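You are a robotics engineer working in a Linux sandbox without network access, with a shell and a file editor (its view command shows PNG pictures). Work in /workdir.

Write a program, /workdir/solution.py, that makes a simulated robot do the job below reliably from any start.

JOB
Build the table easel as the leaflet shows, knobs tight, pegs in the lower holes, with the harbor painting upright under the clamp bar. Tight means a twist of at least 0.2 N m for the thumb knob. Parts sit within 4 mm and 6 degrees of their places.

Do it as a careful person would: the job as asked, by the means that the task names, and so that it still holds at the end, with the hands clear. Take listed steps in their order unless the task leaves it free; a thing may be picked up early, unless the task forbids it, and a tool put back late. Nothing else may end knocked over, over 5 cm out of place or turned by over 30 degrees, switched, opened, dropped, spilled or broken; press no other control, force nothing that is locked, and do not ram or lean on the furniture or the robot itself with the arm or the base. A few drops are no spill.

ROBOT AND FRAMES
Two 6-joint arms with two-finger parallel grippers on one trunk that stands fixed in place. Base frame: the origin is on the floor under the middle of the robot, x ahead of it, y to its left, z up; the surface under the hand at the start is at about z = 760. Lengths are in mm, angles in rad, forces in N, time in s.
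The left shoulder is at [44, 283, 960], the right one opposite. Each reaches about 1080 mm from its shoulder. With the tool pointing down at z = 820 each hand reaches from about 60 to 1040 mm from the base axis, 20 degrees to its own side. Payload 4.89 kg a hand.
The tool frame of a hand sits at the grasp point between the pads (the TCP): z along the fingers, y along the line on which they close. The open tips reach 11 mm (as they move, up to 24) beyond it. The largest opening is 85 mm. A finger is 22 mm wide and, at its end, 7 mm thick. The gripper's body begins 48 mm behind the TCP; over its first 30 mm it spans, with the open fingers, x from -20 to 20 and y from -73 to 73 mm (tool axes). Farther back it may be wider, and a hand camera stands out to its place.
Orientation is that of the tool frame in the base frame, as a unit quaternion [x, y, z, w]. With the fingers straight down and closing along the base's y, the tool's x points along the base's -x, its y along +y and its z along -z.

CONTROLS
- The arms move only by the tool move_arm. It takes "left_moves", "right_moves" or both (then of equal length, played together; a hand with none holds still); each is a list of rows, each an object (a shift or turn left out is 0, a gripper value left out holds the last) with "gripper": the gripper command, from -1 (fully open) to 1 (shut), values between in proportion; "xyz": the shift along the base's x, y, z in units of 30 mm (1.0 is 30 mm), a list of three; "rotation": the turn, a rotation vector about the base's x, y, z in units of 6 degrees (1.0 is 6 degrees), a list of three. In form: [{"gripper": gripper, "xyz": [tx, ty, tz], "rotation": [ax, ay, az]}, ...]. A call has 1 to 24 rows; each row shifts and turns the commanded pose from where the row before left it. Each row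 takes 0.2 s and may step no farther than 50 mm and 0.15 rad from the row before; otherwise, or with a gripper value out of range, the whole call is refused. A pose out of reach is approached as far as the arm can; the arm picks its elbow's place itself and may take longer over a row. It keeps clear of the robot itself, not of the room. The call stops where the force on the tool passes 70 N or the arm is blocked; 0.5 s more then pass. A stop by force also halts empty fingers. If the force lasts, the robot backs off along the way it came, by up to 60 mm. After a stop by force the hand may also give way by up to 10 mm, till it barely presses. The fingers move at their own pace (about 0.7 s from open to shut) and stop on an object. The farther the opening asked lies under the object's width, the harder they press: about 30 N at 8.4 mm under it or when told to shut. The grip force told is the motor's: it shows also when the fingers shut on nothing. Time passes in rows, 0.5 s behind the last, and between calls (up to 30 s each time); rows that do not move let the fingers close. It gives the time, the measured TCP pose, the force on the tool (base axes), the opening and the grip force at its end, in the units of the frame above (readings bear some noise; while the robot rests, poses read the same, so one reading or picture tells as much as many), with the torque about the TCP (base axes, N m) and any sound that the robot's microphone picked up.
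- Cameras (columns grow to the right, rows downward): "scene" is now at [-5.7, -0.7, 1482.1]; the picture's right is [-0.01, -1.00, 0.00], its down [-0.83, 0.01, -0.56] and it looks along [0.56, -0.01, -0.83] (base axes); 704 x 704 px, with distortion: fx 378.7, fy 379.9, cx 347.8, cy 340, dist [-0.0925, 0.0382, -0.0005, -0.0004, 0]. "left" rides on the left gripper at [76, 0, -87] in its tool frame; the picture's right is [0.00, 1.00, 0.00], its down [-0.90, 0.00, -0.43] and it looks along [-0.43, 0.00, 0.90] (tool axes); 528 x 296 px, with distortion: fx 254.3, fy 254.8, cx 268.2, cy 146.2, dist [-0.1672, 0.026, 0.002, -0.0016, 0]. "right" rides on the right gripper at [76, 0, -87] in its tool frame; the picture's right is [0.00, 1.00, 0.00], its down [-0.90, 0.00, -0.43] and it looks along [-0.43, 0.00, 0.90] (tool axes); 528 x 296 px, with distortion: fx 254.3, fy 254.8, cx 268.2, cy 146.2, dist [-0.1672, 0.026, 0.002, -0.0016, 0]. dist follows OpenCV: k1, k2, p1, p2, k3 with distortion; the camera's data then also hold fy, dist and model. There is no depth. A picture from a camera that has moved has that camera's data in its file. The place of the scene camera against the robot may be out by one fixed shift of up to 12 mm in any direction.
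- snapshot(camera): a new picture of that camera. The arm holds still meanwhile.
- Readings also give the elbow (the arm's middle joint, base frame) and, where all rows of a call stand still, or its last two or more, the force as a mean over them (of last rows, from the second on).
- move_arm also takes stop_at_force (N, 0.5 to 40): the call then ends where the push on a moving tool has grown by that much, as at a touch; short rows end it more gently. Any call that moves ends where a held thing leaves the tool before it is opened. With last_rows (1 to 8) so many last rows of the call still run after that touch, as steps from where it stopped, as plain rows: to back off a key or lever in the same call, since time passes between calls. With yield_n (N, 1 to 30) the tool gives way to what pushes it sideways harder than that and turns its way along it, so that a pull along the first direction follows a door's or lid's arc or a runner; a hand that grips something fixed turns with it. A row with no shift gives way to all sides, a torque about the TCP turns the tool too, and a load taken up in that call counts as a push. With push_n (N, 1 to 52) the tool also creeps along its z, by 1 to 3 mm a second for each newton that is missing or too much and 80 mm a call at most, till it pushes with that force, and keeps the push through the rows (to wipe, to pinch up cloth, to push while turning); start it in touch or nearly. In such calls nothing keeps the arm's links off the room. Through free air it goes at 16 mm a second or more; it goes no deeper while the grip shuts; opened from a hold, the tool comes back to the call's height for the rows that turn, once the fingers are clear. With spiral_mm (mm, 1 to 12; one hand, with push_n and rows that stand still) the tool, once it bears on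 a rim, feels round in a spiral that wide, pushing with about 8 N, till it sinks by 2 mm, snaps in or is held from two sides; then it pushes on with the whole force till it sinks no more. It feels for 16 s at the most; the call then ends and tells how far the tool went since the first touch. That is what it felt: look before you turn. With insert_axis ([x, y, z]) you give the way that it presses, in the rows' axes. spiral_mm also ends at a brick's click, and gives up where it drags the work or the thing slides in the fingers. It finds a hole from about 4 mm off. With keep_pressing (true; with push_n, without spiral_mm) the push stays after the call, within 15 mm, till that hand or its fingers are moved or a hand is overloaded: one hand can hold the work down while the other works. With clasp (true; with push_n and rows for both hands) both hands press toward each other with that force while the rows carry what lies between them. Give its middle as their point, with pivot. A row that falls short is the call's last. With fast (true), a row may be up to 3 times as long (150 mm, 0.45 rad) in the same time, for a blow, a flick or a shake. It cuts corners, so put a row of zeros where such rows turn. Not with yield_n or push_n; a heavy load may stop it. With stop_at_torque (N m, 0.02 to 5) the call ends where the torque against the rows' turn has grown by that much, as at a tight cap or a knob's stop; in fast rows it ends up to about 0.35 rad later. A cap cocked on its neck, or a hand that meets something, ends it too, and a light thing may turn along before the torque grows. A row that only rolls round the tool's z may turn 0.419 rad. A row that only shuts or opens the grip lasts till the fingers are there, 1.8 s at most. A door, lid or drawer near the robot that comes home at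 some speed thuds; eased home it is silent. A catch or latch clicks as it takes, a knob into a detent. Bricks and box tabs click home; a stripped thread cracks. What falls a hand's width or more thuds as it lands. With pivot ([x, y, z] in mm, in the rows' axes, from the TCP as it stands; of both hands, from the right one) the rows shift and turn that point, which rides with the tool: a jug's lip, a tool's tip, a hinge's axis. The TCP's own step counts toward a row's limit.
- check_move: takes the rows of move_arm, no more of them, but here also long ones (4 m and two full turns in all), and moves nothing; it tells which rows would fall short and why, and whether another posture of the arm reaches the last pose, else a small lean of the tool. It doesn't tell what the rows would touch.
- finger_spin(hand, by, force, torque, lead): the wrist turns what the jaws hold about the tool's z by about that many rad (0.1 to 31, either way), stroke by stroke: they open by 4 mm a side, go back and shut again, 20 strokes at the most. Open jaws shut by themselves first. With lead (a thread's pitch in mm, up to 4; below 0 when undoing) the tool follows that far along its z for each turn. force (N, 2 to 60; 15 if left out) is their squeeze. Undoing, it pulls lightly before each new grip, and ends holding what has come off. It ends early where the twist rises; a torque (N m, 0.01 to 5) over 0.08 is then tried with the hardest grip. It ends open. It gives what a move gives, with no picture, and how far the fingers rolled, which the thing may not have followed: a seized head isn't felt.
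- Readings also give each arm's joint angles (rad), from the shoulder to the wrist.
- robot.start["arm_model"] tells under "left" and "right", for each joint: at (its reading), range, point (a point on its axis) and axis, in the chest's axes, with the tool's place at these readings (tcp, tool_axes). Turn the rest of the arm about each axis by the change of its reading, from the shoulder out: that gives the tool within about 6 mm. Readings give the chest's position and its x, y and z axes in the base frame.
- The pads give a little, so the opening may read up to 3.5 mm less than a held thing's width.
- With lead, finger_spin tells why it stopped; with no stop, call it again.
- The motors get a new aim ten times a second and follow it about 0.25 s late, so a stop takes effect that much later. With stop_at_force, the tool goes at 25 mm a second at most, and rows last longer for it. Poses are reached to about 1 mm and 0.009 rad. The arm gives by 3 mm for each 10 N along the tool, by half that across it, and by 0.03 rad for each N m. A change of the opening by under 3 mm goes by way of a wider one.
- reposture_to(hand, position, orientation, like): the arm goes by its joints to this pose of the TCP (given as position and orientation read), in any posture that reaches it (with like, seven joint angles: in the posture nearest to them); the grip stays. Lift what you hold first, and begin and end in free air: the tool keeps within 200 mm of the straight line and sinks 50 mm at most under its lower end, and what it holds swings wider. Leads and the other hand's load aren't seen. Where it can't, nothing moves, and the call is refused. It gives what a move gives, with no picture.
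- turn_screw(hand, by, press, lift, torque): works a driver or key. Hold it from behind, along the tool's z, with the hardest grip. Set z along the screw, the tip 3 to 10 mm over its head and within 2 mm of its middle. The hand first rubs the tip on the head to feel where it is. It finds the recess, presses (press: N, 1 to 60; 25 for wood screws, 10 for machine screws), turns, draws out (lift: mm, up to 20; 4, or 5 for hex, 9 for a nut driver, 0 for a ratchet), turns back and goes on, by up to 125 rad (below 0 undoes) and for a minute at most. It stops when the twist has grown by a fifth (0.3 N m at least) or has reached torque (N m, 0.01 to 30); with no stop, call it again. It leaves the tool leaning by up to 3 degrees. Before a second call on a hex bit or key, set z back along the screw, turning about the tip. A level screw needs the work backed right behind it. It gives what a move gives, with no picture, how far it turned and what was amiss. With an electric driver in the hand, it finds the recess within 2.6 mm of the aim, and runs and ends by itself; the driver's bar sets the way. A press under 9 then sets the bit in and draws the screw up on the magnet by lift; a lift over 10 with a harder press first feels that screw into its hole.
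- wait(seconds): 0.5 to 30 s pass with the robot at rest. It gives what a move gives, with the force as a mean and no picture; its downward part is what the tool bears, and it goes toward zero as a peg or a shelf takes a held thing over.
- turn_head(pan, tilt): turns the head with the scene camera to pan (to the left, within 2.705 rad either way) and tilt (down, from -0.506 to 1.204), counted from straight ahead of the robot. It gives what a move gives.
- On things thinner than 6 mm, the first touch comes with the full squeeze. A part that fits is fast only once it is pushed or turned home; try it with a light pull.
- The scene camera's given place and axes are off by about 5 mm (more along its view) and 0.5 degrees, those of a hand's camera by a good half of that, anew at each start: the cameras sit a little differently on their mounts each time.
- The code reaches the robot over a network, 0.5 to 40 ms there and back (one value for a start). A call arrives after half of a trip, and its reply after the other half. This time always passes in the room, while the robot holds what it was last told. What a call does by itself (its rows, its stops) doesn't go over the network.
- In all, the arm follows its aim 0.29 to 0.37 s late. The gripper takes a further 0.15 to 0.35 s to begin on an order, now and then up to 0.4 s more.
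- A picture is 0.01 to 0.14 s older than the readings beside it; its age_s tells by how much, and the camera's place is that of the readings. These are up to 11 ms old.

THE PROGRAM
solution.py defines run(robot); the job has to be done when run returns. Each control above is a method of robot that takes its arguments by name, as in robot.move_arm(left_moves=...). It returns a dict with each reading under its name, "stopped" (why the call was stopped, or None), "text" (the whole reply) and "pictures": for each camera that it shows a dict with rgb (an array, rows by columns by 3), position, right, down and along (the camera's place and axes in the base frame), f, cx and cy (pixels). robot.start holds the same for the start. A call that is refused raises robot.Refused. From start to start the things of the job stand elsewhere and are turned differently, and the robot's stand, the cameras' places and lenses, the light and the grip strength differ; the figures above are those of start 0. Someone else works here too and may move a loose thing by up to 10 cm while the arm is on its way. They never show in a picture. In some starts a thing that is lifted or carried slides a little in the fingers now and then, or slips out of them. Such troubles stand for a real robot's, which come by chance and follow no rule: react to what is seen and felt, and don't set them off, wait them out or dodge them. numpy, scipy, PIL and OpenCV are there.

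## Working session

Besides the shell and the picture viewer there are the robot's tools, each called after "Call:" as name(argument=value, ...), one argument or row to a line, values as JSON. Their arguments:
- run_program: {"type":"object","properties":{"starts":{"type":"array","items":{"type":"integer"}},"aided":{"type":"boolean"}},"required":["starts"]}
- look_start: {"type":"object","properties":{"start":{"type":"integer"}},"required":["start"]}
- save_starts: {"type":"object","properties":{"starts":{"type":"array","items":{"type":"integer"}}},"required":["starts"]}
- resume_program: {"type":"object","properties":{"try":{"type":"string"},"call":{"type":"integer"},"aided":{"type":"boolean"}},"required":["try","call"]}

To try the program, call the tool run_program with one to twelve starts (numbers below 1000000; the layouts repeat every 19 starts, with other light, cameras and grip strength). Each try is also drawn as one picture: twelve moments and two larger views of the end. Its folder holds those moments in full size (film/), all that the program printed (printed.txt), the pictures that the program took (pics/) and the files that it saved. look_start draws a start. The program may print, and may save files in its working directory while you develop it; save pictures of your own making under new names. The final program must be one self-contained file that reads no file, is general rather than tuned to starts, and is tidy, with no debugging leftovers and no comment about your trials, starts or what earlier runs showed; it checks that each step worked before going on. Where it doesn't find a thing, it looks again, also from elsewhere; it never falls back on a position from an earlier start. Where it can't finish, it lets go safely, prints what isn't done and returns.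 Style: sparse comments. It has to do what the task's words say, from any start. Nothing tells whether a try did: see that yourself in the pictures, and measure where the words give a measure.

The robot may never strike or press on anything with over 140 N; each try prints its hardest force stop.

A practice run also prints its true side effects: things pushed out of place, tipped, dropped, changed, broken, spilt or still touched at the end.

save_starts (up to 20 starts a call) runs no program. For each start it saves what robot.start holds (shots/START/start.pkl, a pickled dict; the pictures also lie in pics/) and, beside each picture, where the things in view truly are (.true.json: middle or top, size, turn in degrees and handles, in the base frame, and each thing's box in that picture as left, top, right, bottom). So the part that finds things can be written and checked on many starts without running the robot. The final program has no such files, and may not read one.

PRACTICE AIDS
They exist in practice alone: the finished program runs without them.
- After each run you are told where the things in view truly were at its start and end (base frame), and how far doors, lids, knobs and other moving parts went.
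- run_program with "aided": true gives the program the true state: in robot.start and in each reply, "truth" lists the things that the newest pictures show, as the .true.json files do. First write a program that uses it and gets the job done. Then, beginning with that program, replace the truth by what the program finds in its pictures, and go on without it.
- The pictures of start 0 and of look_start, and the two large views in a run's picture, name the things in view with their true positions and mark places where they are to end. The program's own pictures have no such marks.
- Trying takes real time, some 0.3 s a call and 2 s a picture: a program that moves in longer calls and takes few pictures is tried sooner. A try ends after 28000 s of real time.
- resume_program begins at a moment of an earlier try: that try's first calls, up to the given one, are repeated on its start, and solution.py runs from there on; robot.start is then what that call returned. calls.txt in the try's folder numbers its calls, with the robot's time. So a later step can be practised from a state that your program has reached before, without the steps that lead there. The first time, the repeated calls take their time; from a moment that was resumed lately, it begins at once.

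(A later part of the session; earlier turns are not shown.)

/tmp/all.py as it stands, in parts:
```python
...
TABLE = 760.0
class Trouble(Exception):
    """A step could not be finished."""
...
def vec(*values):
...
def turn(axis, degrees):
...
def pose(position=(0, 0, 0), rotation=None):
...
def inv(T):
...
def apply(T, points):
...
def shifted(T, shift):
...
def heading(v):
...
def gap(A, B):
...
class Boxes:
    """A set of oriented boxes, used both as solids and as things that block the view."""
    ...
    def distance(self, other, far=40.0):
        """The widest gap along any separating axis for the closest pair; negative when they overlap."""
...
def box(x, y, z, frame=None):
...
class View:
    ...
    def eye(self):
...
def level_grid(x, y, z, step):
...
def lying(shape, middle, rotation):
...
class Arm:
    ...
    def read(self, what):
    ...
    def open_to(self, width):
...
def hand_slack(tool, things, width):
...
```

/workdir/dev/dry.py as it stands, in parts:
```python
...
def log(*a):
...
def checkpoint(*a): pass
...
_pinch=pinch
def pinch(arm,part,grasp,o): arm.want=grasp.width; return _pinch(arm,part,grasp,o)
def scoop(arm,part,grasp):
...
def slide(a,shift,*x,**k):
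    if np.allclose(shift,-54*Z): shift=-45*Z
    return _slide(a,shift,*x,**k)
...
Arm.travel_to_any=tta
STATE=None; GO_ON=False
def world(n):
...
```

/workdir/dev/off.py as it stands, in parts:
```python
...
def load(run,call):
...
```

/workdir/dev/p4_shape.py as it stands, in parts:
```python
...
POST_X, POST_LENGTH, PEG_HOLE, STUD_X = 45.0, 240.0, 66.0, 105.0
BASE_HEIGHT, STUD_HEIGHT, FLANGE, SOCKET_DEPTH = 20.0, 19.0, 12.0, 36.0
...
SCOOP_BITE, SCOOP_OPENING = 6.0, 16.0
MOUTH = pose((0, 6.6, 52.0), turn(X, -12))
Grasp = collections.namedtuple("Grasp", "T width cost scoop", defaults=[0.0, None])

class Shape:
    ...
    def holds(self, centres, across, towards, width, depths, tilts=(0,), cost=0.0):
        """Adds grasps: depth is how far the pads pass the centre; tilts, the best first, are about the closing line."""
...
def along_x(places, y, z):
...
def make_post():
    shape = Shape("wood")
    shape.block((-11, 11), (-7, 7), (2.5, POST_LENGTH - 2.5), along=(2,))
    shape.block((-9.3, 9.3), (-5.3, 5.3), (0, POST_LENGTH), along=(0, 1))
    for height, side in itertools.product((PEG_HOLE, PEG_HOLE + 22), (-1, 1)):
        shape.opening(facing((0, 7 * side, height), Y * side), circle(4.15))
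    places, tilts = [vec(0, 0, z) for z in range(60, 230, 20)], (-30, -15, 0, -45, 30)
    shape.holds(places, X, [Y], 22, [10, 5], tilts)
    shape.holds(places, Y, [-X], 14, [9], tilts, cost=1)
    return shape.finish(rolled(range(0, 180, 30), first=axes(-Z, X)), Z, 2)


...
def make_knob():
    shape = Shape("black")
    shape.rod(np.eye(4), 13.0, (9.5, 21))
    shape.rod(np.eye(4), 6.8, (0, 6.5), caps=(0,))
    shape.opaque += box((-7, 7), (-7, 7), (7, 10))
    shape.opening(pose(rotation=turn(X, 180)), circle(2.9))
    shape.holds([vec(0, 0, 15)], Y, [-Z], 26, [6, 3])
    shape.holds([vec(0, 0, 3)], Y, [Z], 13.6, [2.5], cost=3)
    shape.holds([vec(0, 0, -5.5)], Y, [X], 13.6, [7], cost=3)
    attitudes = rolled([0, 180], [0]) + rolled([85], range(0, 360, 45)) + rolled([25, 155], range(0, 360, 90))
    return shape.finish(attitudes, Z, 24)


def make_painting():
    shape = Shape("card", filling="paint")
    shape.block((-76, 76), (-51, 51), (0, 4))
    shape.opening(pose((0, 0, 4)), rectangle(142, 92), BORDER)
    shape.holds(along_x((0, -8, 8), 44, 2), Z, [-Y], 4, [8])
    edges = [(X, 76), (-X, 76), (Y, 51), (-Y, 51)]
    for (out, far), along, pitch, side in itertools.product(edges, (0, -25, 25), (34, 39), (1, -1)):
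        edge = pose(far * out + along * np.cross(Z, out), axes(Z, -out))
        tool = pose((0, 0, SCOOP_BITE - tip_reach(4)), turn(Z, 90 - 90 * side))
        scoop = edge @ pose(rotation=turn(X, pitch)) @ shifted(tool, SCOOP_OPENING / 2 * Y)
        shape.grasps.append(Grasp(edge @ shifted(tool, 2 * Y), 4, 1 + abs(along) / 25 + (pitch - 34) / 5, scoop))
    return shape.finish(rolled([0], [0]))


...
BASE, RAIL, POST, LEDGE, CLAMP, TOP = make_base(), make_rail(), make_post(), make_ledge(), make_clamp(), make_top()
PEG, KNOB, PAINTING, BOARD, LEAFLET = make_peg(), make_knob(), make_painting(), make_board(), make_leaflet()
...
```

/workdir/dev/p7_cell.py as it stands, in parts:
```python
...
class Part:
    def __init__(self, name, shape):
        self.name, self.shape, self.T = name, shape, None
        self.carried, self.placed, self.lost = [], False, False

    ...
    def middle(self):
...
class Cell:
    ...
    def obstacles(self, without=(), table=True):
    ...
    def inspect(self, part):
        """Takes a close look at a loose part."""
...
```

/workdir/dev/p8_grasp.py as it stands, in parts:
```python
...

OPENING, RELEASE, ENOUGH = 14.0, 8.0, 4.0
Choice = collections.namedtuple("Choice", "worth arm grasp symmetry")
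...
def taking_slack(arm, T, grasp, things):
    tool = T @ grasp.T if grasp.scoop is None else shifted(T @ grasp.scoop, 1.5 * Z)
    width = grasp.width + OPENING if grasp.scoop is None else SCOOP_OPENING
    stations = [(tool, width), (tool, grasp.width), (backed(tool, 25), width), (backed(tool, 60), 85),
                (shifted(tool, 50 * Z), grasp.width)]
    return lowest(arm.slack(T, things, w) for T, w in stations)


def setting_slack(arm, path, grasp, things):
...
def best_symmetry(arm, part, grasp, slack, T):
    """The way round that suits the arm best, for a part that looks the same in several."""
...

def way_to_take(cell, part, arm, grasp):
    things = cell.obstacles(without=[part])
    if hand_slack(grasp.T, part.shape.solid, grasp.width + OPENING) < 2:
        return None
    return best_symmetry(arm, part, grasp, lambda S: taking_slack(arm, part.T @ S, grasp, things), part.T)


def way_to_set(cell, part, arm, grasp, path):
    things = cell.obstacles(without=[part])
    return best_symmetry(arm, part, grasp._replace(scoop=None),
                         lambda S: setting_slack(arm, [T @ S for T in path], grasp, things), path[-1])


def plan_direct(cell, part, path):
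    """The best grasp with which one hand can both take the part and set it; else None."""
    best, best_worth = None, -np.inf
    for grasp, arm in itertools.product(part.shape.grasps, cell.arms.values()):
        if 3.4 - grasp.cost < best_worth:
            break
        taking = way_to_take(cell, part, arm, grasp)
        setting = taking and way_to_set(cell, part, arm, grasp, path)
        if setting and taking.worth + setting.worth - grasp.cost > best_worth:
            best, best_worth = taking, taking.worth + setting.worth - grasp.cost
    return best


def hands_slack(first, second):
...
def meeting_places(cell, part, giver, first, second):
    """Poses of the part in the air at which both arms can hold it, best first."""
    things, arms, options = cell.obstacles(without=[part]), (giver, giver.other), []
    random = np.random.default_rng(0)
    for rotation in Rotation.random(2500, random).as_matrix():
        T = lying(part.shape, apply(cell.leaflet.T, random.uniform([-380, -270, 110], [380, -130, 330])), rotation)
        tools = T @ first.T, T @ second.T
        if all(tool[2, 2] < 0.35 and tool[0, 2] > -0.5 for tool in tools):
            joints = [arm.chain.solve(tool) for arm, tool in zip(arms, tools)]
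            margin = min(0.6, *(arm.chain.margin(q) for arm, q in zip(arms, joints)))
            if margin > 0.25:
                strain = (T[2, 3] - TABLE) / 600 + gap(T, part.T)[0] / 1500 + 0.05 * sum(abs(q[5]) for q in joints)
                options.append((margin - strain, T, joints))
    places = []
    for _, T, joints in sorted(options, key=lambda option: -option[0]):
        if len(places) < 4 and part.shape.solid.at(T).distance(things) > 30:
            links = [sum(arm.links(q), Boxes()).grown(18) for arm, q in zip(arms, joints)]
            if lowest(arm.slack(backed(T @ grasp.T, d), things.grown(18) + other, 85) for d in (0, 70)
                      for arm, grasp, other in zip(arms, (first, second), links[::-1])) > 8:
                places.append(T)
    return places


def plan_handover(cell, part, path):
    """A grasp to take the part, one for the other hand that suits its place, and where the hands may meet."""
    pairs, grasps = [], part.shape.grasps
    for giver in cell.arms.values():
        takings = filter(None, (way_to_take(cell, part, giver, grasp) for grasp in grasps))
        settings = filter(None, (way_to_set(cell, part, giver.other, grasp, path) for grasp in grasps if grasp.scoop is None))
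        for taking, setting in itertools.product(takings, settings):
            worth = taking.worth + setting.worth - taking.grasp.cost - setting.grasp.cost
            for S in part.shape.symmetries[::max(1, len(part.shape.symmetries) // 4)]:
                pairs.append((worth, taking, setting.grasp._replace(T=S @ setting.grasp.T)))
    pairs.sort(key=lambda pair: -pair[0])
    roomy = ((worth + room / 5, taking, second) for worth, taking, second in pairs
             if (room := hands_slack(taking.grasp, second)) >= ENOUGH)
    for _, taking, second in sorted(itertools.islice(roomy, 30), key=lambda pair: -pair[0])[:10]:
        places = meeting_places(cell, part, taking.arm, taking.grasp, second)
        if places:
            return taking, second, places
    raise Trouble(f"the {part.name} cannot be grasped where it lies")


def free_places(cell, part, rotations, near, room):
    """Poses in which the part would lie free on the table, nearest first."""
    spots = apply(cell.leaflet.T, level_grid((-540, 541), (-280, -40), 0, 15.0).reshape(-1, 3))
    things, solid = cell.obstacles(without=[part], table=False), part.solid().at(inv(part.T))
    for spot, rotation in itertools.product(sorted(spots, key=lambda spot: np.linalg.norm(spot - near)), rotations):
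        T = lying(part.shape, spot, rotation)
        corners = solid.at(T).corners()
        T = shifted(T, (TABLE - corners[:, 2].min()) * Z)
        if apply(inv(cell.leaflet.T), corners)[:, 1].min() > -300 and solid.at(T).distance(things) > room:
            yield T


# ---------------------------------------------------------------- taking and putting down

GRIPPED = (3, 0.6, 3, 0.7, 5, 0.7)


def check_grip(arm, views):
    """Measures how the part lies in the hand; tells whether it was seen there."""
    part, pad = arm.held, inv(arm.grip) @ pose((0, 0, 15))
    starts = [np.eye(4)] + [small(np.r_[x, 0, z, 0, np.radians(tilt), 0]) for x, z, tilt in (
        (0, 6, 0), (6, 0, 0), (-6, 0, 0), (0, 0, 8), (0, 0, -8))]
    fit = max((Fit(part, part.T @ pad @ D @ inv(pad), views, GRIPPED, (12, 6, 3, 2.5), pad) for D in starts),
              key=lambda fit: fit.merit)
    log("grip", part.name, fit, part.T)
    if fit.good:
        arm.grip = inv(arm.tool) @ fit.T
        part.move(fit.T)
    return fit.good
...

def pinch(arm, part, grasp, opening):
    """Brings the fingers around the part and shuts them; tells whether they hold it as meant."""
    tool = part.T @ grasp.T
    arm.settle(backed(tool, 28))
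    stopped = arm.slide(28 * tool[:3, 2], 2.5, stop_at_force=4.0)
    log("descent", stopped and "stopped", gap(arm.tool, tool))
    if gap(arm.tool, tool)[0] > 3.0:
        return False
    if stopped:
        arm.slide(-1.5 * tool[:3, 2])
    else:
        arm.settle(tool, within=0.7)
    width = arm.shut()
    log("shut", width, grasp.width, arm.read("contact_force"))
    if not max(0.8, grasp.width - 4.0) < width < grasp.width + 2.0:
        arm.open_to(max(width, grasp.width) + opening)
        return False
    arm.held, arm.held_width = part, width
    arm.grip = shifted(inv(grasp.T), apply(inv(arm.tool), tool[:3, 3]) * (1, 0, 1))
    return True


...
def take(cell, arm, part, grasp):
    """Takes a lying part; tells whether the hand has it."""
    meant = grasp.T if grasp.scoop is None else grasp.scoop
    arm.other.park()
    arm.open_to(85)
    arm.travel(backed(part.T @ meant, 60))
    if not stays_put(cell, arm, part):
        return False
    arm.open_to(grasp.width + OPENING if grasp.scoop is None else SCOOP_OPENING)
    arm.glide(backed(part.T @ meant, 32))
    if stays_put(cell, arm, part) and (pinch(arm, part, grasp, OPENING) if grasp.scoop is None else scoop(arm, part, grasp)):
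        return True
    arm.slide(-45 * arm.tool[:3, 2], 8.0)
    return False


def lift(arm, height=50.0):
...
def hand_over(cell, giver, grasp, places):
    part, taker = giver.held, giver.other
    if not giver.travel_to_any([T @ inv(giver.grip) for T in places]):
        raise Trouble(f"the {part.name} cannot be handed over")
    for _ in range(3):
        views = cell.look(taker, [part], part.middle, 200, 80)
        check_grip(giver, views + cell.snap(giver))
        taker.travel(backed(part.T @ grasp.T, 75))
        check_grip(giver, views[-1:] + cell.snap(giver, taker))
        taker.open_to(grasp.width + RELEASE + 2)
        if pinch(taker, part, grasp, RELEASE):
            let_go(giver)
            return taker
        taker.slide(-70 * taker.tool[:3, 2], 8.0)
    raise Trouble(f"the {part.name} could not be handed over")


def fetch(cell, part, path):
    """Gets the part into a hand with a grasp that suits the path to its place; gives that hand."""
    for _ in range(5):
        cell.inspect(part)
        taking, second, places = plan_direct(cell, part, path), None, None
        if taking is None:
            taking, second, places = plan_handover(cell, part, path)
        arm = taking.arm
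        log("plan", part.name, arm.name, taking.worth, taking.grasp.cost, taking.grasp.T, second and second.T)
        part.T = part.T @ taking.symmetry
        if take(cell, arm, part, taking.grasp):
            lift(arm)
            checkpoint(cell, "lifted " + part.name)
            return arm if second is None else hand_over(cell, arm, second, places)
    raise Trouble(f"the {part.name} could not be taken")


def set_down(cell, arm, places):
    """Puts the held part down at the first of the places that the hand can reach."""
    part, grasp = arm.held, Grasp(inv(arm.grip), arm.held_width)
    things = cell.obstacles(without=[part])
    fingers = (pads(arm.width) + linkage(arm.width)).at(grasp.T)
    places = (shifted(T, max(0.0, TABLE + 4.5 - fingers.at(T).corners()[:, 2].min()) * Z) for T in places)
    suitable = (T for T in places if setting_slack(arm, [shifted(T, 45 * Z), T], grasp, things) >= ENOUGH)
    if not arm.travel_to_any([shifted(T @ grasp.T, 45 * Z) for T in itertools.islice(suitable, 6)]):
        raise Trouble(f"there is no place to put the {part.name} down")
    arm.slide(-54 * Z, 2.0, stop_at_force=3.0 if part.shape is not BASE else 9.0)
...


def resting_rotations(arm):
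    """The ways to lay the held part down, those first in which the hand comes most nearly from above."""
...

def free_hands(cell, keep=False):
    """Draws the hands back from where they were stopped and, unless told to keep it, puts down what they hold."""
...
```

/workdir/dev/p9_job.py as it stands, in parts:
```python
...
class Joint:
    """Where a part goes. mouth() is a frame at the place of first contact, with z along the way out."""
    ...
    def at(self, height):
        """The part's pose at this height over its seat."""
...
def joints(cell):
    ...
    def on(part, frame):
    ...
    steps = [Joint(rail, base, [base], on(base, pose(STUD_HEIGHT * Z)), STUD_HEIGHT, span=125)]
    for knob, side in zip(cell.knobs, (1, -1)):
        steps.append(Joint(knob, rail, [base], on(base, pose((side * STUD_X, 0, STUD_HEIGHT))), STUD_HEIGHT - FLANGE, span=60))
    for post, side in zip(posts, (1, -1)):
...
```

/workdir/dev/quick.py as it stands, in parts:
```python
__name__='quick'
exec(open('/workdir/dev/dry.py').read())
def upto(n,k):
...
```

```bash
cd /workdir; export OMP_NUM_THREADS=1; python - <<'E'
def sub(f,a,b,n=1):
    s=open(f).read(); assert s.count(a)>=1,(f,a); open(f,'w').write(s.replace(a,b) if n==0 else s.replace(a,b,n))
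f='dev/p4_shape.py'
sub(f,'''Grasp = collections.namedtuple("Grasp", "T width cost scoop", defaults=[0.0, None])''','''Grasp = collections.namedtuple("Grasp", "T width cost scoop opening", defaults=[0.0, None, 14.0])''')
sub(f,'''    shape.holds(places, Y, [-X], 14, [9], tilts, cost=1)
''','''    shape.holds(places, Y, [-X], 14, [9], tilts, cost=1)
    shape.holds(places[1:-1], X, [Y], 22, [2, -1.5], (-15, 0), cost=2.5)
''')
sub(f,'''    shape.holds([vec(0, 0, -5.5)], Y, [X], 13.6, [7], cost=3)''','''    shape.holds([vec(0, 0, -5.5)], Y, [X], 13.6, [7, 3.5], cost=3)''')
sub(f,'''    shape.holds(along_x((0, -8, 8), 44, 2), Z, [-Y], 4, [8])
''','''    shape.holds(along_x((0, -8, 8), 44, 2), Z, [-Y], 4, [8])
    for side in (1, -1):
        shape.holds([vec(68 * side, 32, 2)], Z, [-side * X], 4, [8], (35 * side, 50 * side, 20 * side), cost=1)
''')
f='dev/p8_grasp.py'
s=open(f).read()
s=s.replace("OPENING, RELEASE, ENOUGH = 14.0, 8.0, 4.0","NARROW, RELEASE, ENOUGH = 6.0, 8.0, 4.0")
s=s.replace("    width = grasp.width + OPENING if grasp.scoop is None else SCOOP_OPENING\n","    width = grasp.width + grasp.opening\n")
a=s.index("def way_to_take"); b=s.index("def way_to_set")
s=s[:a]+'''def way_to_take(cell, part, arm, grasp):
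    things = cell.obstacles(without=[part])
    for opening, drawback in ((grasp.opening, 0.0), (NARROW, 2.0))[:2 if grasp.scoop is None else 1]:
        tried = grasp._replace(opening=opening)
        if hand_slack(grasp.T, part.shape.solid, grasp.width + opening) >= 2:
            choice = best_symmetry(arm, part, tried, lambda S: taking_slack(arm, part.T @ S, tried, things), part.T)
            if choice:
                failures = sum(hand is arm and np.less(gap(T, grasp.T), (15, 20)).all() for hand, T in part.failures)
                return choice._replace(worth=choice.worth - drawback - failures)
    return None


'''+s[b:]
s=s.replace('''    raise Trouble(f"the {part.name} cannot be grasped where it lies")
''','''    return None


def plan_relay(cell, part, path):
    """A grasp to take the part, and places to put it down from which the other hand can finish; else None."""
    grasps, here = part.shape.grasps, part.T
    for giver in cell.arms.values():
        taking = max(filter(None, (way_to_take(cell, part, giver, grasp) for grasp in grasps)), default=None,
                     key=lambda choice: choice.worth - choice.grasp.cost)
        suited = list(itertools.islice((g for g in grasps if way_to_set(cell, part, giver.other, g, path)), 6))
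        if taking and suited:
            rotations, places = resting_rotations(part.shape, inv(taking.grasp.T)), []
            things = cell.obstacles(without=[part])
            for T in itertools.islice(free_places(cell, part, rotations[:3], vec(*cell.base.middle[:1], 0, TABLE), 16), 150):
                part.T = T
                if (len(places) < 3 and setting_slack(giver, [shifted(T, 45 * Z), T], taking.grasp, things) >= ENOUGH
                        and any(way_to_take(cell, part, giver.other, grasp) for grasp in suited)):
                    places.append(T)
                part.T = here
            if places:
                return taking, places
    return None
''')
a=s.index("def free_places"); b=s.index("# ---------------------------------------------------------------- taking")
s=s[:a]+'''def free_places(cell, part, rotations, near, room):
    """Poses in which the part would lie free on the table or on the back of the base, nearest first."""
    surfaces = [(cell.leaflet.T, (-560, 560), (-300 if part is cell.base else -275, -15))]
    if part is not cell.base:
        surfaces.append((cell.base.T, (-125, 125), (22, 78)))
    spots = [(spot, frame, x, y) for frame, x, y in surfaces for spot in apply(frame, level_grid(x, y, 0, 14.0).reshape(-1, 3))]
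    things, solid = cell.obstacles(without=[part], table=False), part.solid().at(inv(part.T))
    for (spot, frame, x, y), rotation in itertools.product(sorted(spots, key=lambda s: np.linalg.norm(s[0] - near)), rotations):
        T = lying(part.shape, spot, rotation)
        corners = solid.at(inv(frame) @ T).corners()
        low, high = corners.min(0), corners.max(0)
        if x[0] < low[0] and high[0] < x[1] and y[0] < low[1] and high[1] < y[1]:
            space = box((low[0] - room, high[0] + room), (low[1] - room, high[1] + room), (3, 70), frame)
            if space.distance(things, 1.0) > 0:
                yield shifted(T, -low[2] * Z)


def resting_rotations(shape, grip):
    """The ways to lay a held part down, those first in which the hand comes most nearly from above."""
    options = []
    for attitude, yaw in itertools.product(shape.attitudes[:2], range(0, 360, 45)):
        rotation = min((turn(Z, yaw) @ attitude @ S[:3, :3] for S in shape.symmetries), key=lambda R: R[2] @ grip[2, :3])
        tool = rotation @ grip[:3, :3].T
        options.append((tool[2, 2] + 0.2 * tool[0, 0], rotation))
    return [rotation for _, rotation in sorted(options, key=lambda option: option[0])[:6]]


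'''+s[b:]
a=s.index("def resting_rotations(arm)"); b=s.index("def free_hands")
s=s[:a]+s[b:]
s=s.replace("resting_rotations(arm)","resting_rotations(part.shape, arm.grip)")
s=s.replace("def pinch(arm, part, grasp, opening):","def pinch(arm, part, grasp):").replace("max(width, grasp.width) + opening)","max(width, grasp.width) + grasp.opening)")
s=s.replace("arm.open_to(grasp.width + OPENING if grasp.scoop is None else SCOOP_OPENING)","arm.open_to(grasp.width + grasp.opening)")
s=s.replace("(pinch(arm, part, grasp, OPENING) if grasp.scoop is None else scoop(arm, part, grasp))","(pinch if grasp.scoop is None else scoop)(arm, part, grasp)")
s=s.replace('''        taker.open_to(grasp.width + RELEASE + 2)
        if pinch(taker, part, grasp, RELEASE):''','''        taker.open_to(grasp.width + RELEASE + 2)
        if pinch(taker, part, grasp._replace(opening=RELEASE)):''')
a=s.index("def fetch"); b=s.index("def set_down")
s=s[:a]+'''def pick_up(cell, part, taking):
    part.T = part.T @ taking.symmetry
    log("plan", part.name, taking.arm.name, taking.worth, taking.grasp.cost, taking.grasp.opening, taking.grasp.T)
    part.failures.append((taking.arm, taking.grasp.T))
    if not take(cell, taking.arm, part, taking.grasp):
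        return False
    lift(taking.arm)
    part.failures.pop()
    checkpoint(cell, "lifted " + part.name)
    return True


def fetch(cell, part, path):
    """Gets the part into a hand with a grasp that suits the path to its place; gives that hand."""
    for _ in range(6):
        cell.inspect(part)
        if taking := plan_direct(cell, part, path):
            if pick_up(cell, part, taking):
                return taking.arm
        elif plan := plan_handover(cell, part, path):
            taking, second, places = plan
            if pick_up(cell, part, taking):
                return hand_over(cell, taking.arm, second, places)
        elif plan := plan_relay(cell, part, path):
            taking, places = plan
            if pick_up(cell, part, taking):
                set_down(cell, taking.arm, places)
        else:
            raise Trouble(f"the {part.name} cannot be grasped where it lies")
    raise Trouble(f"the {part.name} could not be taken")


'''+s[b:]
s=s.replace("random.uniform([-380, -270, 110], [380, -130, 330])","random.uniform([-380, -225, 100], [380, -110, 330])")
open(f,'w').write(s)
sub('dev/p4_shape.py',"(pitch - 34) / 5, scoop))","(pitch - 34) / 5, scoop,\n                                  SCOOP_OPENING - 4))")
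sub('dev/p7_cell.py',"self.carried, self.placed, self.lost = [], False, False","self.carried, self.failures, self.placed, self.lost = [], [], False, False")
sub('dev/p9_job.py','''    for knob, side in zip(cell.knobs, (1, -1)):
        steps.append(Joint(knob, rail, [base], on(base, pose((side * STUD_X, 0, STUD_HEIGHT))), STUD_HEIGHT - FLANGE, span=60))''','''    studs = sorted((vec(side * STUD_X, 0, STUD_HEIGHT) for side in (1, -1)), key=lambda stud: -abs(apply(base.T, stud)[1]))
    knobs = sorted(cell.knobs, key=lambda knob: np.linalg.norm(knob.middle - apply(base.T, studs[0])))
    for knob, stud in zip(knobs, studs):
        steps.append(Joint(knob, rail, [base], on(base, pose(stud)), STUD_HEIGHT - FLANGE, span=60))''')
sub('dev/dry.py',"def pinch(arm,part,grasp,o): arm.want=grasp.width; return _pinch(arm,part,grasp,o)","def pinch(arm,part,grasp): arm.want=grasp.width; return _pinch(arm,part,grasp)")
sub('dev/dry.py',"    if np.allclose(shift,-54*Z): shift=-45*Z","    if np.allclose(shift,-54*Z): shift=-45*Z; print('   set down',a.held.name,a.held.middle.round())")
sub('dev/dry.py',"STATE=None;","_ho=hand_over\ndef hand_over(c,g,*a):\n    r=_ho(c,g,*a); print('   handover',r.held.name,r.held.middle.round()); return r\nSTATE=None;")
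E
cat > dev/worlds2.py <<'E'
exec(open('/workdir/dev/off.py').read())
W=pickle.load(open('/workdir/dev/worlds.pkl','rb'))
L=[('easel base',BASE),('socket rail',RAIL),('easel ledge',LEDGE),('easel post',POST),('easel post',POST),('top rail',TOP),('clamp bar',CLAMP),('harbor painting',PAINTING),('stop peg',PEG),('stop peg',PEG),('thumb knob',KNOB),('thumb knob',KNOB),('easel post board',BOARD),('easel knob board',BOARD)]
def T0(n):
    t={}
    for x in json.load(open(f'/workdir/shots/{n}/pics/000_scene.true.json'))['things']: t.setdefault(x['name'],[]).append(x)
    return t
ref=T0(11); 
for n in range(19):
    if n in (1,4,6,7,11,12,13,14,16,17,18): continue
    t=T0(n); out=[]; lf=t['easel leaflet'][0]; r=ref['easel leaflet'][0]
    d=np.array(lf['centre'])-r['centre']; boards=Boxes()
    for k in ('easel post board','easel knob board'):
        x=t[k][0]; boards+=BOARD.solid.at(pose((*x['centre'][:2],760),turn(Z,x['yaw'])))
    for name,sh in L:
        x=t[name].pop(0)
        if sh is BOARD: out.append(pose((*x['centre'][:2],760),turn(Z,x['yaw']))); continue
        A=np.eye(3) if sh is PEG else sh.attitudes[0]
        opts=[lying(sh,np.array(x['centre']),turn(Z,x['yaw'])@turn(X,s*x['tilt'])@A) for s in (1,-1)]
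        T=max(opts,key=lambda T:sh.solid.at(T).distance(boards))
        if sh is POST and x['tilt']: print(n,x['centre'],x['yaw'],x['tilt'])
        out.append(T)
    out.append(shifted(W[11][-1],d*(1,1,0))); W[n]=out
print({k:(round(heading(W[k][8][:3,1])),round(heading(W[k][3][:3,2]))) for k in sorted(W)})
pickle.dump(W,open('/workdir/dev/worlds.pkl','wb'))
E
python dev/worlds2.py; (python dev/dry.py 13 16 1 4 7 12 14 17 18 8 > /tmp/dry1.txt 2>&1 &); python dev/dry.py 0 2 3 5 9 10 15 6 11 > /tmp/dry2.txt 2>&1 & sleep 420; cat /tmp/dry1.txt /tmp/dry2.txt
```

```text
   set down knob [629. 269. 822.]
   handover knob [ 661.  208. 1032.]
   handover painting [ 698. -195.  932.]
   travel left False 1 0 park measure
Trying again: the left hand cannot make way.
   travel left False 1 0 park measure
Trying again: the left hand cannot make way.
13 FAILED at clamp bar Traceback (most recent call last):
  File "/workdir/dev/dry.py", line 54, in <module>
    mount(c,j)
    ~~~~~^^^^^
  File "/tmp/all.py", line 2158, in mount
    _mount(cell, joint)
    ~~~~~~^^^^^^^^^^^^^
  File "/tmp/all.py", line 1982, in mount
    raise Trouble(f"the {part.name} is not in its place")
Trouble: the clamp bar is not in its place

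   handover knob [ 720. -231.  906.]
   handover painting [ 739. -193. 1012.]
Trying again: the top rail cannot be grasped where it lies.
Trying again: the top rail cannot be grasped where it lies.
16 FAILED at top rail Traceback (most recent call last):
  File "/workdir/dev/dry.py", line 54, in <module>
    mount(c,j)
    ~~~~~^^^^^
  File "/tmp/all.py", line 2158, in mount
    _mount(cell, joint)
    ~~~~~~^^^^^^^^^^^^^
  File "/tmp/all.py", line 1982, in mount
    raise Trouble(f"the {part.name} is not in its place")
Trouble: the top rail is not in its place

   set down base [714.  58. 830.]
   handover painting [670. 204. 905.]
   travel left False 1 0 park measure
Trying again: the left hand cannot make way.
1 FAILED at clamp bar ].solve(s.ns['pose'](p,R.as_matrix())); s.r[h+'_joint angles']=np.insert(q,2,0)
                                                                           ~~~~~~~~~^^^^^^^
    raise IndexError(f"index {obj} is out of bounds for axis {axis} "
                     f"with size {N}")
IndexError: index 2 is out of bounds for axis 0 with size 1

Traceback (most recent call last):
  File "/workdir/dev/dry.py", line 50, in <module>
    c=world(n); t=time.time(); COUNT[0]=0
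  File "/workdir/dev/dry.py", line 41, in world
    f=Fake(n,globals()); c=Cell(f); w=W[n]
                                      ~^^^
KeyError: 0Traceback (most recent call last):
  File "/workdir/dev/worlds2.py", line 11, in <module>
    t=T0(n); out=[]; lf=t['easel leaflet'][0]; r=ref['easel leaflet'][0]
                                                 ~~~^^^^^^^^^^^^^^^^^
KeyError: 'easel leaflet'
```

```bash
cd /workdir; wc -l dev/*.py; cat /tmp/dry1.txt | tail -150
```

```text
    34 dev/base0.py
     7 dev/build.py
    70 dev/cal0.py
    44 dev/data.py
    44 dev/dims.py
    58 dev/dry.py
    15 dev/e_drive.py
    16 dev/e_settle.py
    22 dev/fake.py
    17 dev/mont.py
    44 dev/off.py
    19 dev/orth.py
   172 dev/p1_geom.py
   126 dev/p2_kin.py
   203 dev/p3_view.py
   240 dev/p4_shape.py
   196 dev/p5_fit.py
   242 dev/p6_arm.py
   241 dev/p7_cell.py
   343 dev/p8_grasp.py
   296 dev/p9_job.py
    26 dev/quick.py
    46 dev/shapes_par.py
     6 dev/st.py
    11 dev/t_cal.py
    16 dev/t_find.py
    16 dev/t_find2.py
    14 dev/t_knob.py
    11 dev/t_leaf.py
    16 dev/t_map.py
    12 dev/t_plan.py
     4 dev/t_refit.py
    13 dev/worlds.py
    25 dev/worlds2.py
   114 dev/x_dev.py
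    28 dev/x_survey.py
  2807 total
   set down knob [629. 269. 822.]
   handover knob [ 661.  208. 1032.]
   handover painting [ 698. -195.  932.]
   travel left False 1 0 park measure
Trying again: the left hand cannot make way.
   travel left False 1 0 park measure
Trying again: the left hand cannot make way.
13 FAILED at clamp bar Traceback (most recent call last):
  File "/workdir/dev/dry.py", line 54, in <module>
    mount(c,j)
    ~~~~~^^^^^
  File "/tmp/all.py", line 2158, in mount
    _mount(cell, joint)
    ~~~~~~^^^^^^^^^^^^^
  File "/tmp/all.py", line 1982, in mount
    raise Trouble(f"the {part.name} is not in its place")
Trouble: the clamp bar is not in its place

   handover knob [ 720. -231.  906.]
   handover painting [ 739. -193. 1012.]
Trying again: the top rail cannot be grasped where it lies.
Trying again: the top rail cannot be grasped where it lies.
16 FAILED at top rail Traceback (most recent call last):
  File "/workdir/dev/dry.py", line 54, in <module>
    mount(c,j)
    ~~~~~^^^^^
  File "/tmp/all.py", line 2158, in mount
    _mount(cell, joint)
    ~~~~~~^^^^^^^^^^^^^
  File "/tmp/all.py", line 1982, in mount
    raise Trouble(f"the {part.name} is not in its place")
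Trouble: the top rail is not in its place

   set down base [714.  58. 830.]
   handover painting [670. 204. 905.]
   travel left False 1 0 park measure
Trying again: the left hand cannot make way.
1 FAILED at clamp bar ].solve(s.ns['pose'](p,R.as_matrix())); s.r[h+'_joint angles']=np.insert(q,2,0)
                                                                           ~~~~~~~~~^^^^^^^
    raise IndexError(f"index {obj} is out of bounds for axis {axis} "
                     f"with size {N}")
IndexError: index 2 is out of bounds for axis 0 with size 1

   handover painting [670. 188. 902.]
Trying again: the top rail cannot be grasped where it lies.
Trying again: the top rail cannot be grasped where it lies.
4 FAILED at top rail Traceback (most recent call last):
  File "/workdir/dev/dry.py", line 54, in <module>
    mount(c,j)
    ~~~~~^^^^^
  File "/tmp/all.py", line 2158, in mount
    _mount(cell, joint)
    ~~~~~~^^^^^^^^^^^^^
  File "/tmp/all.py", line 1982, in mount
    raise Trouble(f"the {part.name} is not in its place")
Trouble: the top rail is not in its place

   set down base [715.  52. 828.]
   handover painting [671. 198. 903.]
7 ok rows 4324 calls 368 cpu 106
```

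```bash
cd /workdir; cat dev/p9_job.py
```

```text
# ---------------------------------------------------------------- joining parts

STANDOFF, HOVER = 42.0, 9.0


ON_TABLE, MOUNTED, WATCHED = (4, 4, 0.8, 0.1, 0.1, 2), (2, 2, 1.5, 0.3, 0.3, 0.4), (0.6, 0.6, 0.6, 0.1, 0.1, 0.15)


class Joint:
    """Where a part goes. mouth() is a frame at the place of first contact, with z along the way out."""

    def __init__(self, part, owner, guides, mouth, depth, seat=np.eye(4), span=40.0, push=8.0, play=0.4):
        self.part, self.owner, self.guides, self.mouth = part, owner, guides, mouth
        self.seat, self.depth, self.span, self.push, self.play = seat, depth, span, push, play

    def at(self, height):
        """The part's pose at this height over its seat."""
        return self.mouth() @ pose((0, 0, height - self.depth)) @ self.seat

    def path(self):
        return [self.at(h) for h in np.linspace(self.depth + STANDOFF, 0, 3 + int(self.depth / 40))]

    def offset(self):
        return self.mouth()[:3, :3].T @ (self.part.T[:3, 3] - self.at(0)[:3, 3])

    def height(self):
        return self.offset()[2]

    def tilt(self):
        return min(gap(self.part.T @ S, self.at(0))[1] for S in self.part.shape.symmetries)

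    def engaged(self):
        return np.hypot(*self.offset()[:2]) < 4.0 and self.height() < self.depth - 1 and self.tilt() < 9

    def home(self):
        return self.engaged() and abs(self.height()) < 2.6

    def pivot(self, guide):
        """A frame with the guide's axes at the mouth."""
        return pose(apply(inv(guide.T), self.mouth()[:3, 3]))

    def look(self, cell, arm, parts, count=2):
        return cell.look(arm, parts, self.mouth()[:3, 3], 170 + self.span / 2, self.span, count, self.mouth()[:3, 2])


def measure(cell, joint):
    """Takes the exact place of what the part is to be joined to."""
    for _ in range(3):
        arm = cell.free_arm(joint.part.middle)
        arm.other.park()
        views = joint.look(cell, arm, joint.guides)
        base_seen = cell.track(cell.base, views, ON_TABLE)
        if all([base_seen if guide is cell.base else cell.track(guide, views, MOUNTED, joint.pivot(guide))
                for guide in joint.guides]):
            return
        cell.inspect(cell.base)
    raise Trouble(f"the place for the {joint.part.name} is not to be seen")


def bring(cell, joint, arm):
    """Carries the part to a stand over its place, and brings the other hand's camera there to watch."""
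    part, watcher = joint.part, arm.other
    choice = way_to_set(cell, part, arm, Grasp(inv(arm.grip), arm.held_width), joint.path())
    if choice is None:
        raise Trouble(f"the {part.name} cannot be brought to its place with this grasp")
    arm.grip = arm.grip @ inv(choice.symmetry)
    part.T = arm.tool @ arm.grip
    tools = [T @ inv(arm.grip) for T in joint.path()]
    watcher.park()
    arm.travel(tools[0])
    swept = sum((arm.solid_at(T) + arm.load().at(T) for T in tools + [backed(tools[-1], 60)]), Boxes())
    near = joint.at(joint.depth + HOVER)
    here, part.T = part.T, near
    spots = cell.viewpoints(watcher, joint.guides + [part], joint.mouth()[:3, 3], 170 + joint.span / 2, joint.span,
                            [(near @ inv(arm.grip) @ MOUNT)[:3, 3]], swept, arm.solid_at(near @ inv(arm.grip)),
                            joint.mouth()[:3, 2])
    part.T = here
    watcher.open_to(85)
    watcher.travel_to_any(spots)


def align(cell, joint, arm):
    """Comes nearer as both cameras confirm the part and its place; tells whether the place is still there."""
    for height in (HOVER, HOVER / 2, HOVER / 2, HOVER / 2):
        views, before = cell.snap(arm, arm.other), joint.offset()
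        check_grip(arm, views)
        fits = [Fit(guide, guide.T, views, WATCHED, (6, 3, 2.5), joint.pivot(guide)) for guide in joint.guides]
        for guide, fit in zip(joint.guides, fits):
            log("still", guide.name, fit, guide.T)
            if fit.good:
                guide.move(fit.T)
        if not any(fit.good for fit in fits) and Fit(cell.base, cell.base.T, views, MOUNTED, (4, 2.5)).refuted:
            return False
        surprise = np.linalg.norm(joint.offset() - before)
        log("align", surprise, joint.offset() - joint.depth * Z, joint.tilt())
        goal = joint.at(joint.depth + height) @ inv(arm.grip)
        if height < HOVER and surprise < 1.0:
            return True
        arm.settle(goal, joint.mouth()[:3, 3], 0.8)
    return True


def enter(joint, arm):
    """Feels the part into the mouth of its place; tells whether it went in."""
    way, mouth = min(joint.depth, 7.0), joint.mouth()
    for ring, count in ((0.0, 1), (0.9, 6), (1.8, 10)):
        for k in range(count):
            aside = mouth[:3, :3] @ turn(Z, 360 * k / count) @ X * ring
            arm.settle(shifted(joint.at(joint.depth + 2.5), aside) @ inv(arm.grip), mouth[:3, 3], 0.45)
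            stopped = arm.slide(-mouth[:3, 2] * (joint.height() - joint.depth + way), 0.8, stop_at_force=3.0)
            log("enter", ring, k, stopped and "stopped", joint.offset() - joint.depth * Z, arm.read("contact_force"), arm.read("ft_torque"))
            if joint.height() < joint.depth - way + 2.5:
                return True
            arm.slide(mouth[:3, 2] * (joint.depth + 2.5 - joint.height()), 2.0)
    return False


def drive(joint, arm):
    """Slides the part home."""
    out = joint.mouth()[:3, 2]
    if joint.height() > 8:
        stopped = arm.slide(-out * (joint.height() - 6), 3.0, stop_at_force=joint.push)
        log("slide", stopped and "stopped", joint.offset(), arm.read("contact_force"), arm.read("ft_torque"))
    stopped = arm.slide(-out * (joint.height() + 8), 0.9, stop_at_force=joint.push)
    log("home", stopped and "stopped", joint.offset(), arm.read("contact_force"), arm.read("ft_torque"))


def screw(cell, joint, arm):
    """Sets the knob on its stud and turns it till the twist rises; tells whether it did."""
    mouth = joint.mouth()[:3, 3]
    arm.other.park()
    arm.settle(joint.at(joint.depth + 3) @ inv(arm.grip), mouth, 0.4)
    stopped = arm.slide(-Z * (joint.height() + 1), 0.7, stop_at_force=2.0)
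    log("touch", stopped and "stopped", joint.offset(), arm.read("contact_force"))
    arm.held = None
    for _ in range(3):
        reply = cell.call("finger_spin", hand=arm.name, by=24.0, torque=0.35, lead=1.0)
        log("spin", reply["stopped"], reply["text"].split("fingers rolled")[-1].replace("\n", " "), arm.tool[:3, 3])
        arm.aim = arm.tool
        if reply["stopped"]:
            break
    joint.part.T = joint.at(0)
    arm.slide(40 * Z)
    return bool(reply["stopped"])


def finish(cell, joint, arm):
    """Takes a part that has begun to enter the rest of the way, and lets go."""
    if joint.part.shape is KNOB:
        return screw(cell, joint, arm)
    drive(joint, arm)
    cell.snap(arm.other)
    let_go(arm)
    return True


def attach(cell, joint, arm):
    bring(cell, joint, arm)
    aligned = align(cell, joint, arm)
    checkpoint(cell, "aligned " + joint.part.name)
    if aligned and (joint.part.shape is KNOB or enter(joint, arm)):
        return finish(cell, joint, arm)
    arm.glide(joint.path()[0] @ inv(arm.grip), 8.0)
    raise Trouble(f"the {joint.part.name} did not go in" if aligned else "the easel has moved")


def follow_up(cell, joint):
    """Takes hold again of a part that stopped short of its seat, and finishes it."""
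    part = joint.part
    taking = plan_direct(cell, part, [part.T, joint.at(0)])
    if taking is None:
        raise Trouble(f"the {part.name} is stuck out of reach")
    part.T = part.T @ taking.symmetry
    joint.push *= 1.6
    return take(cell, taking.arm, part, taking.grasp) and finish(cell, joint, taking.arm)


def seated(cell, joint):
    """Looks whether the part is in its place; it counts as lost if it is not on the way there either."""
    part, views = joint.part, cell.snap(*cell.arms.values())
    about, spread = inv(joint.at(0)) @ joint.mouth(), (1.5, 1.5, 3, *[joint.play] * 3)
    for again in (False, True):
        if again:
            arm = cell.free_arm(part.middle)
            arm.other.park()
            views = joint.look(cell, arm, [part]) if part.shape is POST else cell.look(
                arm, [part], part.middle, 170 + joint.span / 2, 2 * joint.span)
            cell.track(cell.base, views, ON_TABLE)
        fit = max((Fit(part, joint.at(height), views, spread, (6, 3, 2.5), about)
                   for height in np.arange(0, joint.depth, 5)), key=lambda fit: fit.merit)
        log("seat", part.name, fit, joint.at(0))
        if fit.good:
            part.move(fit.T)
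            log("result", joint.offset(), joint.tilt())
            if joint.home():
                return True
    part.lost = not fit.good
    return False


def mount(cell, joint):
    part = joint.part
    for attempt in range(ATTEMPTS):
        try:
            if cell.holder(part) is None and not part.lost and joint.engaged():
                finished = follow_up(cell, joint)
            else:
                measure(cell, joint)
                finished = attach(cell, joint, cell.holder(part) or fetch(cell, part, joint.path()))
            if seated(cell, joint) and finished:
                part.placed = True
                joint.owner.carried.append(part)
                return
        except Trouble as trouble:
            print(f"Trying again: {trouble}.")
            free_hands(cell, keep=attempt % 2 == 0)
    raise Trouble(f"the {part.name} is not in its place")


def face_front(cell):
    """Turns the base, by the rail that is screwed to it, till its front can be worked on."""
    base, home = cell.base, apply(cell.leaflet.T, (0, -165, 0))
    rotations = [turn(Z, yaw) @ cell.leaflet.T[:3, :3] for yaw in (0, -10, 10)]
    for _ in range(ATTEMPTS):
        if angle_of(base.T[:3, :3].T @ rotations[0]) < 25 and np.linalg.norm(base.middle - home) < 90:
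            return
        try:
            places = list(itertools.islice(free_places(cell, base, rotations, home, 8), 12))
            if places:
                set_down(cell, fetch(cell, base, [shifted(places[0], 45 * Z), places[0]]), places)
        except Trouble as trouble:
            print(f"Trying again: {trouble}.")
            free_hands(cell)
        cell.inspect(base)


def along_posts(cell, height):
    """A frame midway between the posts, this far from their lower ends."""
    left, right = sorted(cell.posts, key=lambda post: apply(inv(cell.rail.T), post.middle)[0])
    ends = [apply(post.T, height * Z) for post in (left, right)]
    z = unit(left.T[:3, 2] + right.T[:3, 2])
    return pose(np.mean(ends, 0), axes(np.cross(z, ends[1] - ends[0]), z))


def peg_hole(cell, post):
    front = -post.T[:3, 1] * np.sign(post.T[:3, 1] @ cell.rail.T[:3, 1])
    return pose(apply(post.T, PEG_HOLE * Z) + 7 * front, axes(post.T[:3, 2], front))


def joints(cell):
    """The leaflet's steps in their order."""
    base, rail, posts = cell.base, cell.rail, cell.posts

    def on(part, frame):
        return lambda: part.T @ frame

    def tops():
        return along_posts(cell, POST_LENGTH)

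    def shelf():
        return along_posts(cell, PAINTING_AT) @ pose((0, -8.5, 0), turn(X, 15)) @ pose(8 * Z)

    steps = [Joint(rail, base, [base], on(base, pose(STUD_HEIGHT * Z)), STUD_HEIGHT, span=125)]
    studs = sorted((vec(side * STUD_X, 0, STUD_HEIGHT) for side in (1, -1)), key=lambda stud: -abs(apply(base.T, stud)[1]))
    knobs = sorted(cell.knobs, key=lambda knob: np.linalg.norm(knob.middle - apply(base.T, studs[0])))
    for knob, stud in zip(knobs, studs):
        steps.append(Joint(knob, rail, [base], on(base, pose(stud)), STUD_HEIGHT - FLANGE, span=60))
    for post, side in zip(posts, (1, -1)):
        steps.append(Joint(post, rail, [rail], on(rail, MOUTH @ pose(side * POST_X * X)), SOCKET_DEPTH, push=12))
    for peg, post in zip(cell.pegs, posts):
        steps.append(Joint(peg, post, [post], functools.partial(peg_hole, cell, post), 24, pose(24 * Z, turn(X, -90)), push=4, play=2))
    return steps + [
        Joint(cell.ledge, rail, posts, tops, POST_LENGTH - LEDGE_AT, span=70, push=5, play=1.5),
        Joint(cell.painting, rail, posts, shelf, 8, pose(rotation=turn(X, -15)) @ pose(51 * Z, turn(X, 90)), 90, 2.5, 2),
        Joint(cell.clamp, rail, posts, tops, POST_LENGTH - CLAMP_AT, span=70, push=4, play=1.5),
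        Joint(cell.top, rail, posts, tops, TOP_DEPTH, span=70, push=10, play=1.5)]


ATTEMPTS = 2


def run(robot):
    cell = Cell(robot)
    if not restore(cell):
        cell.survey()
    for joint in joints(cell):
        if not joint.part.placed:
            checkpoint(cell, joint.part.name)
            if joint.part is cell.posts[0]:
                face_front(cell)
            mount(cell, joint)
    checkpoint(cell, "end")
    for arm in cell.arms.values():
        arm.park()
```

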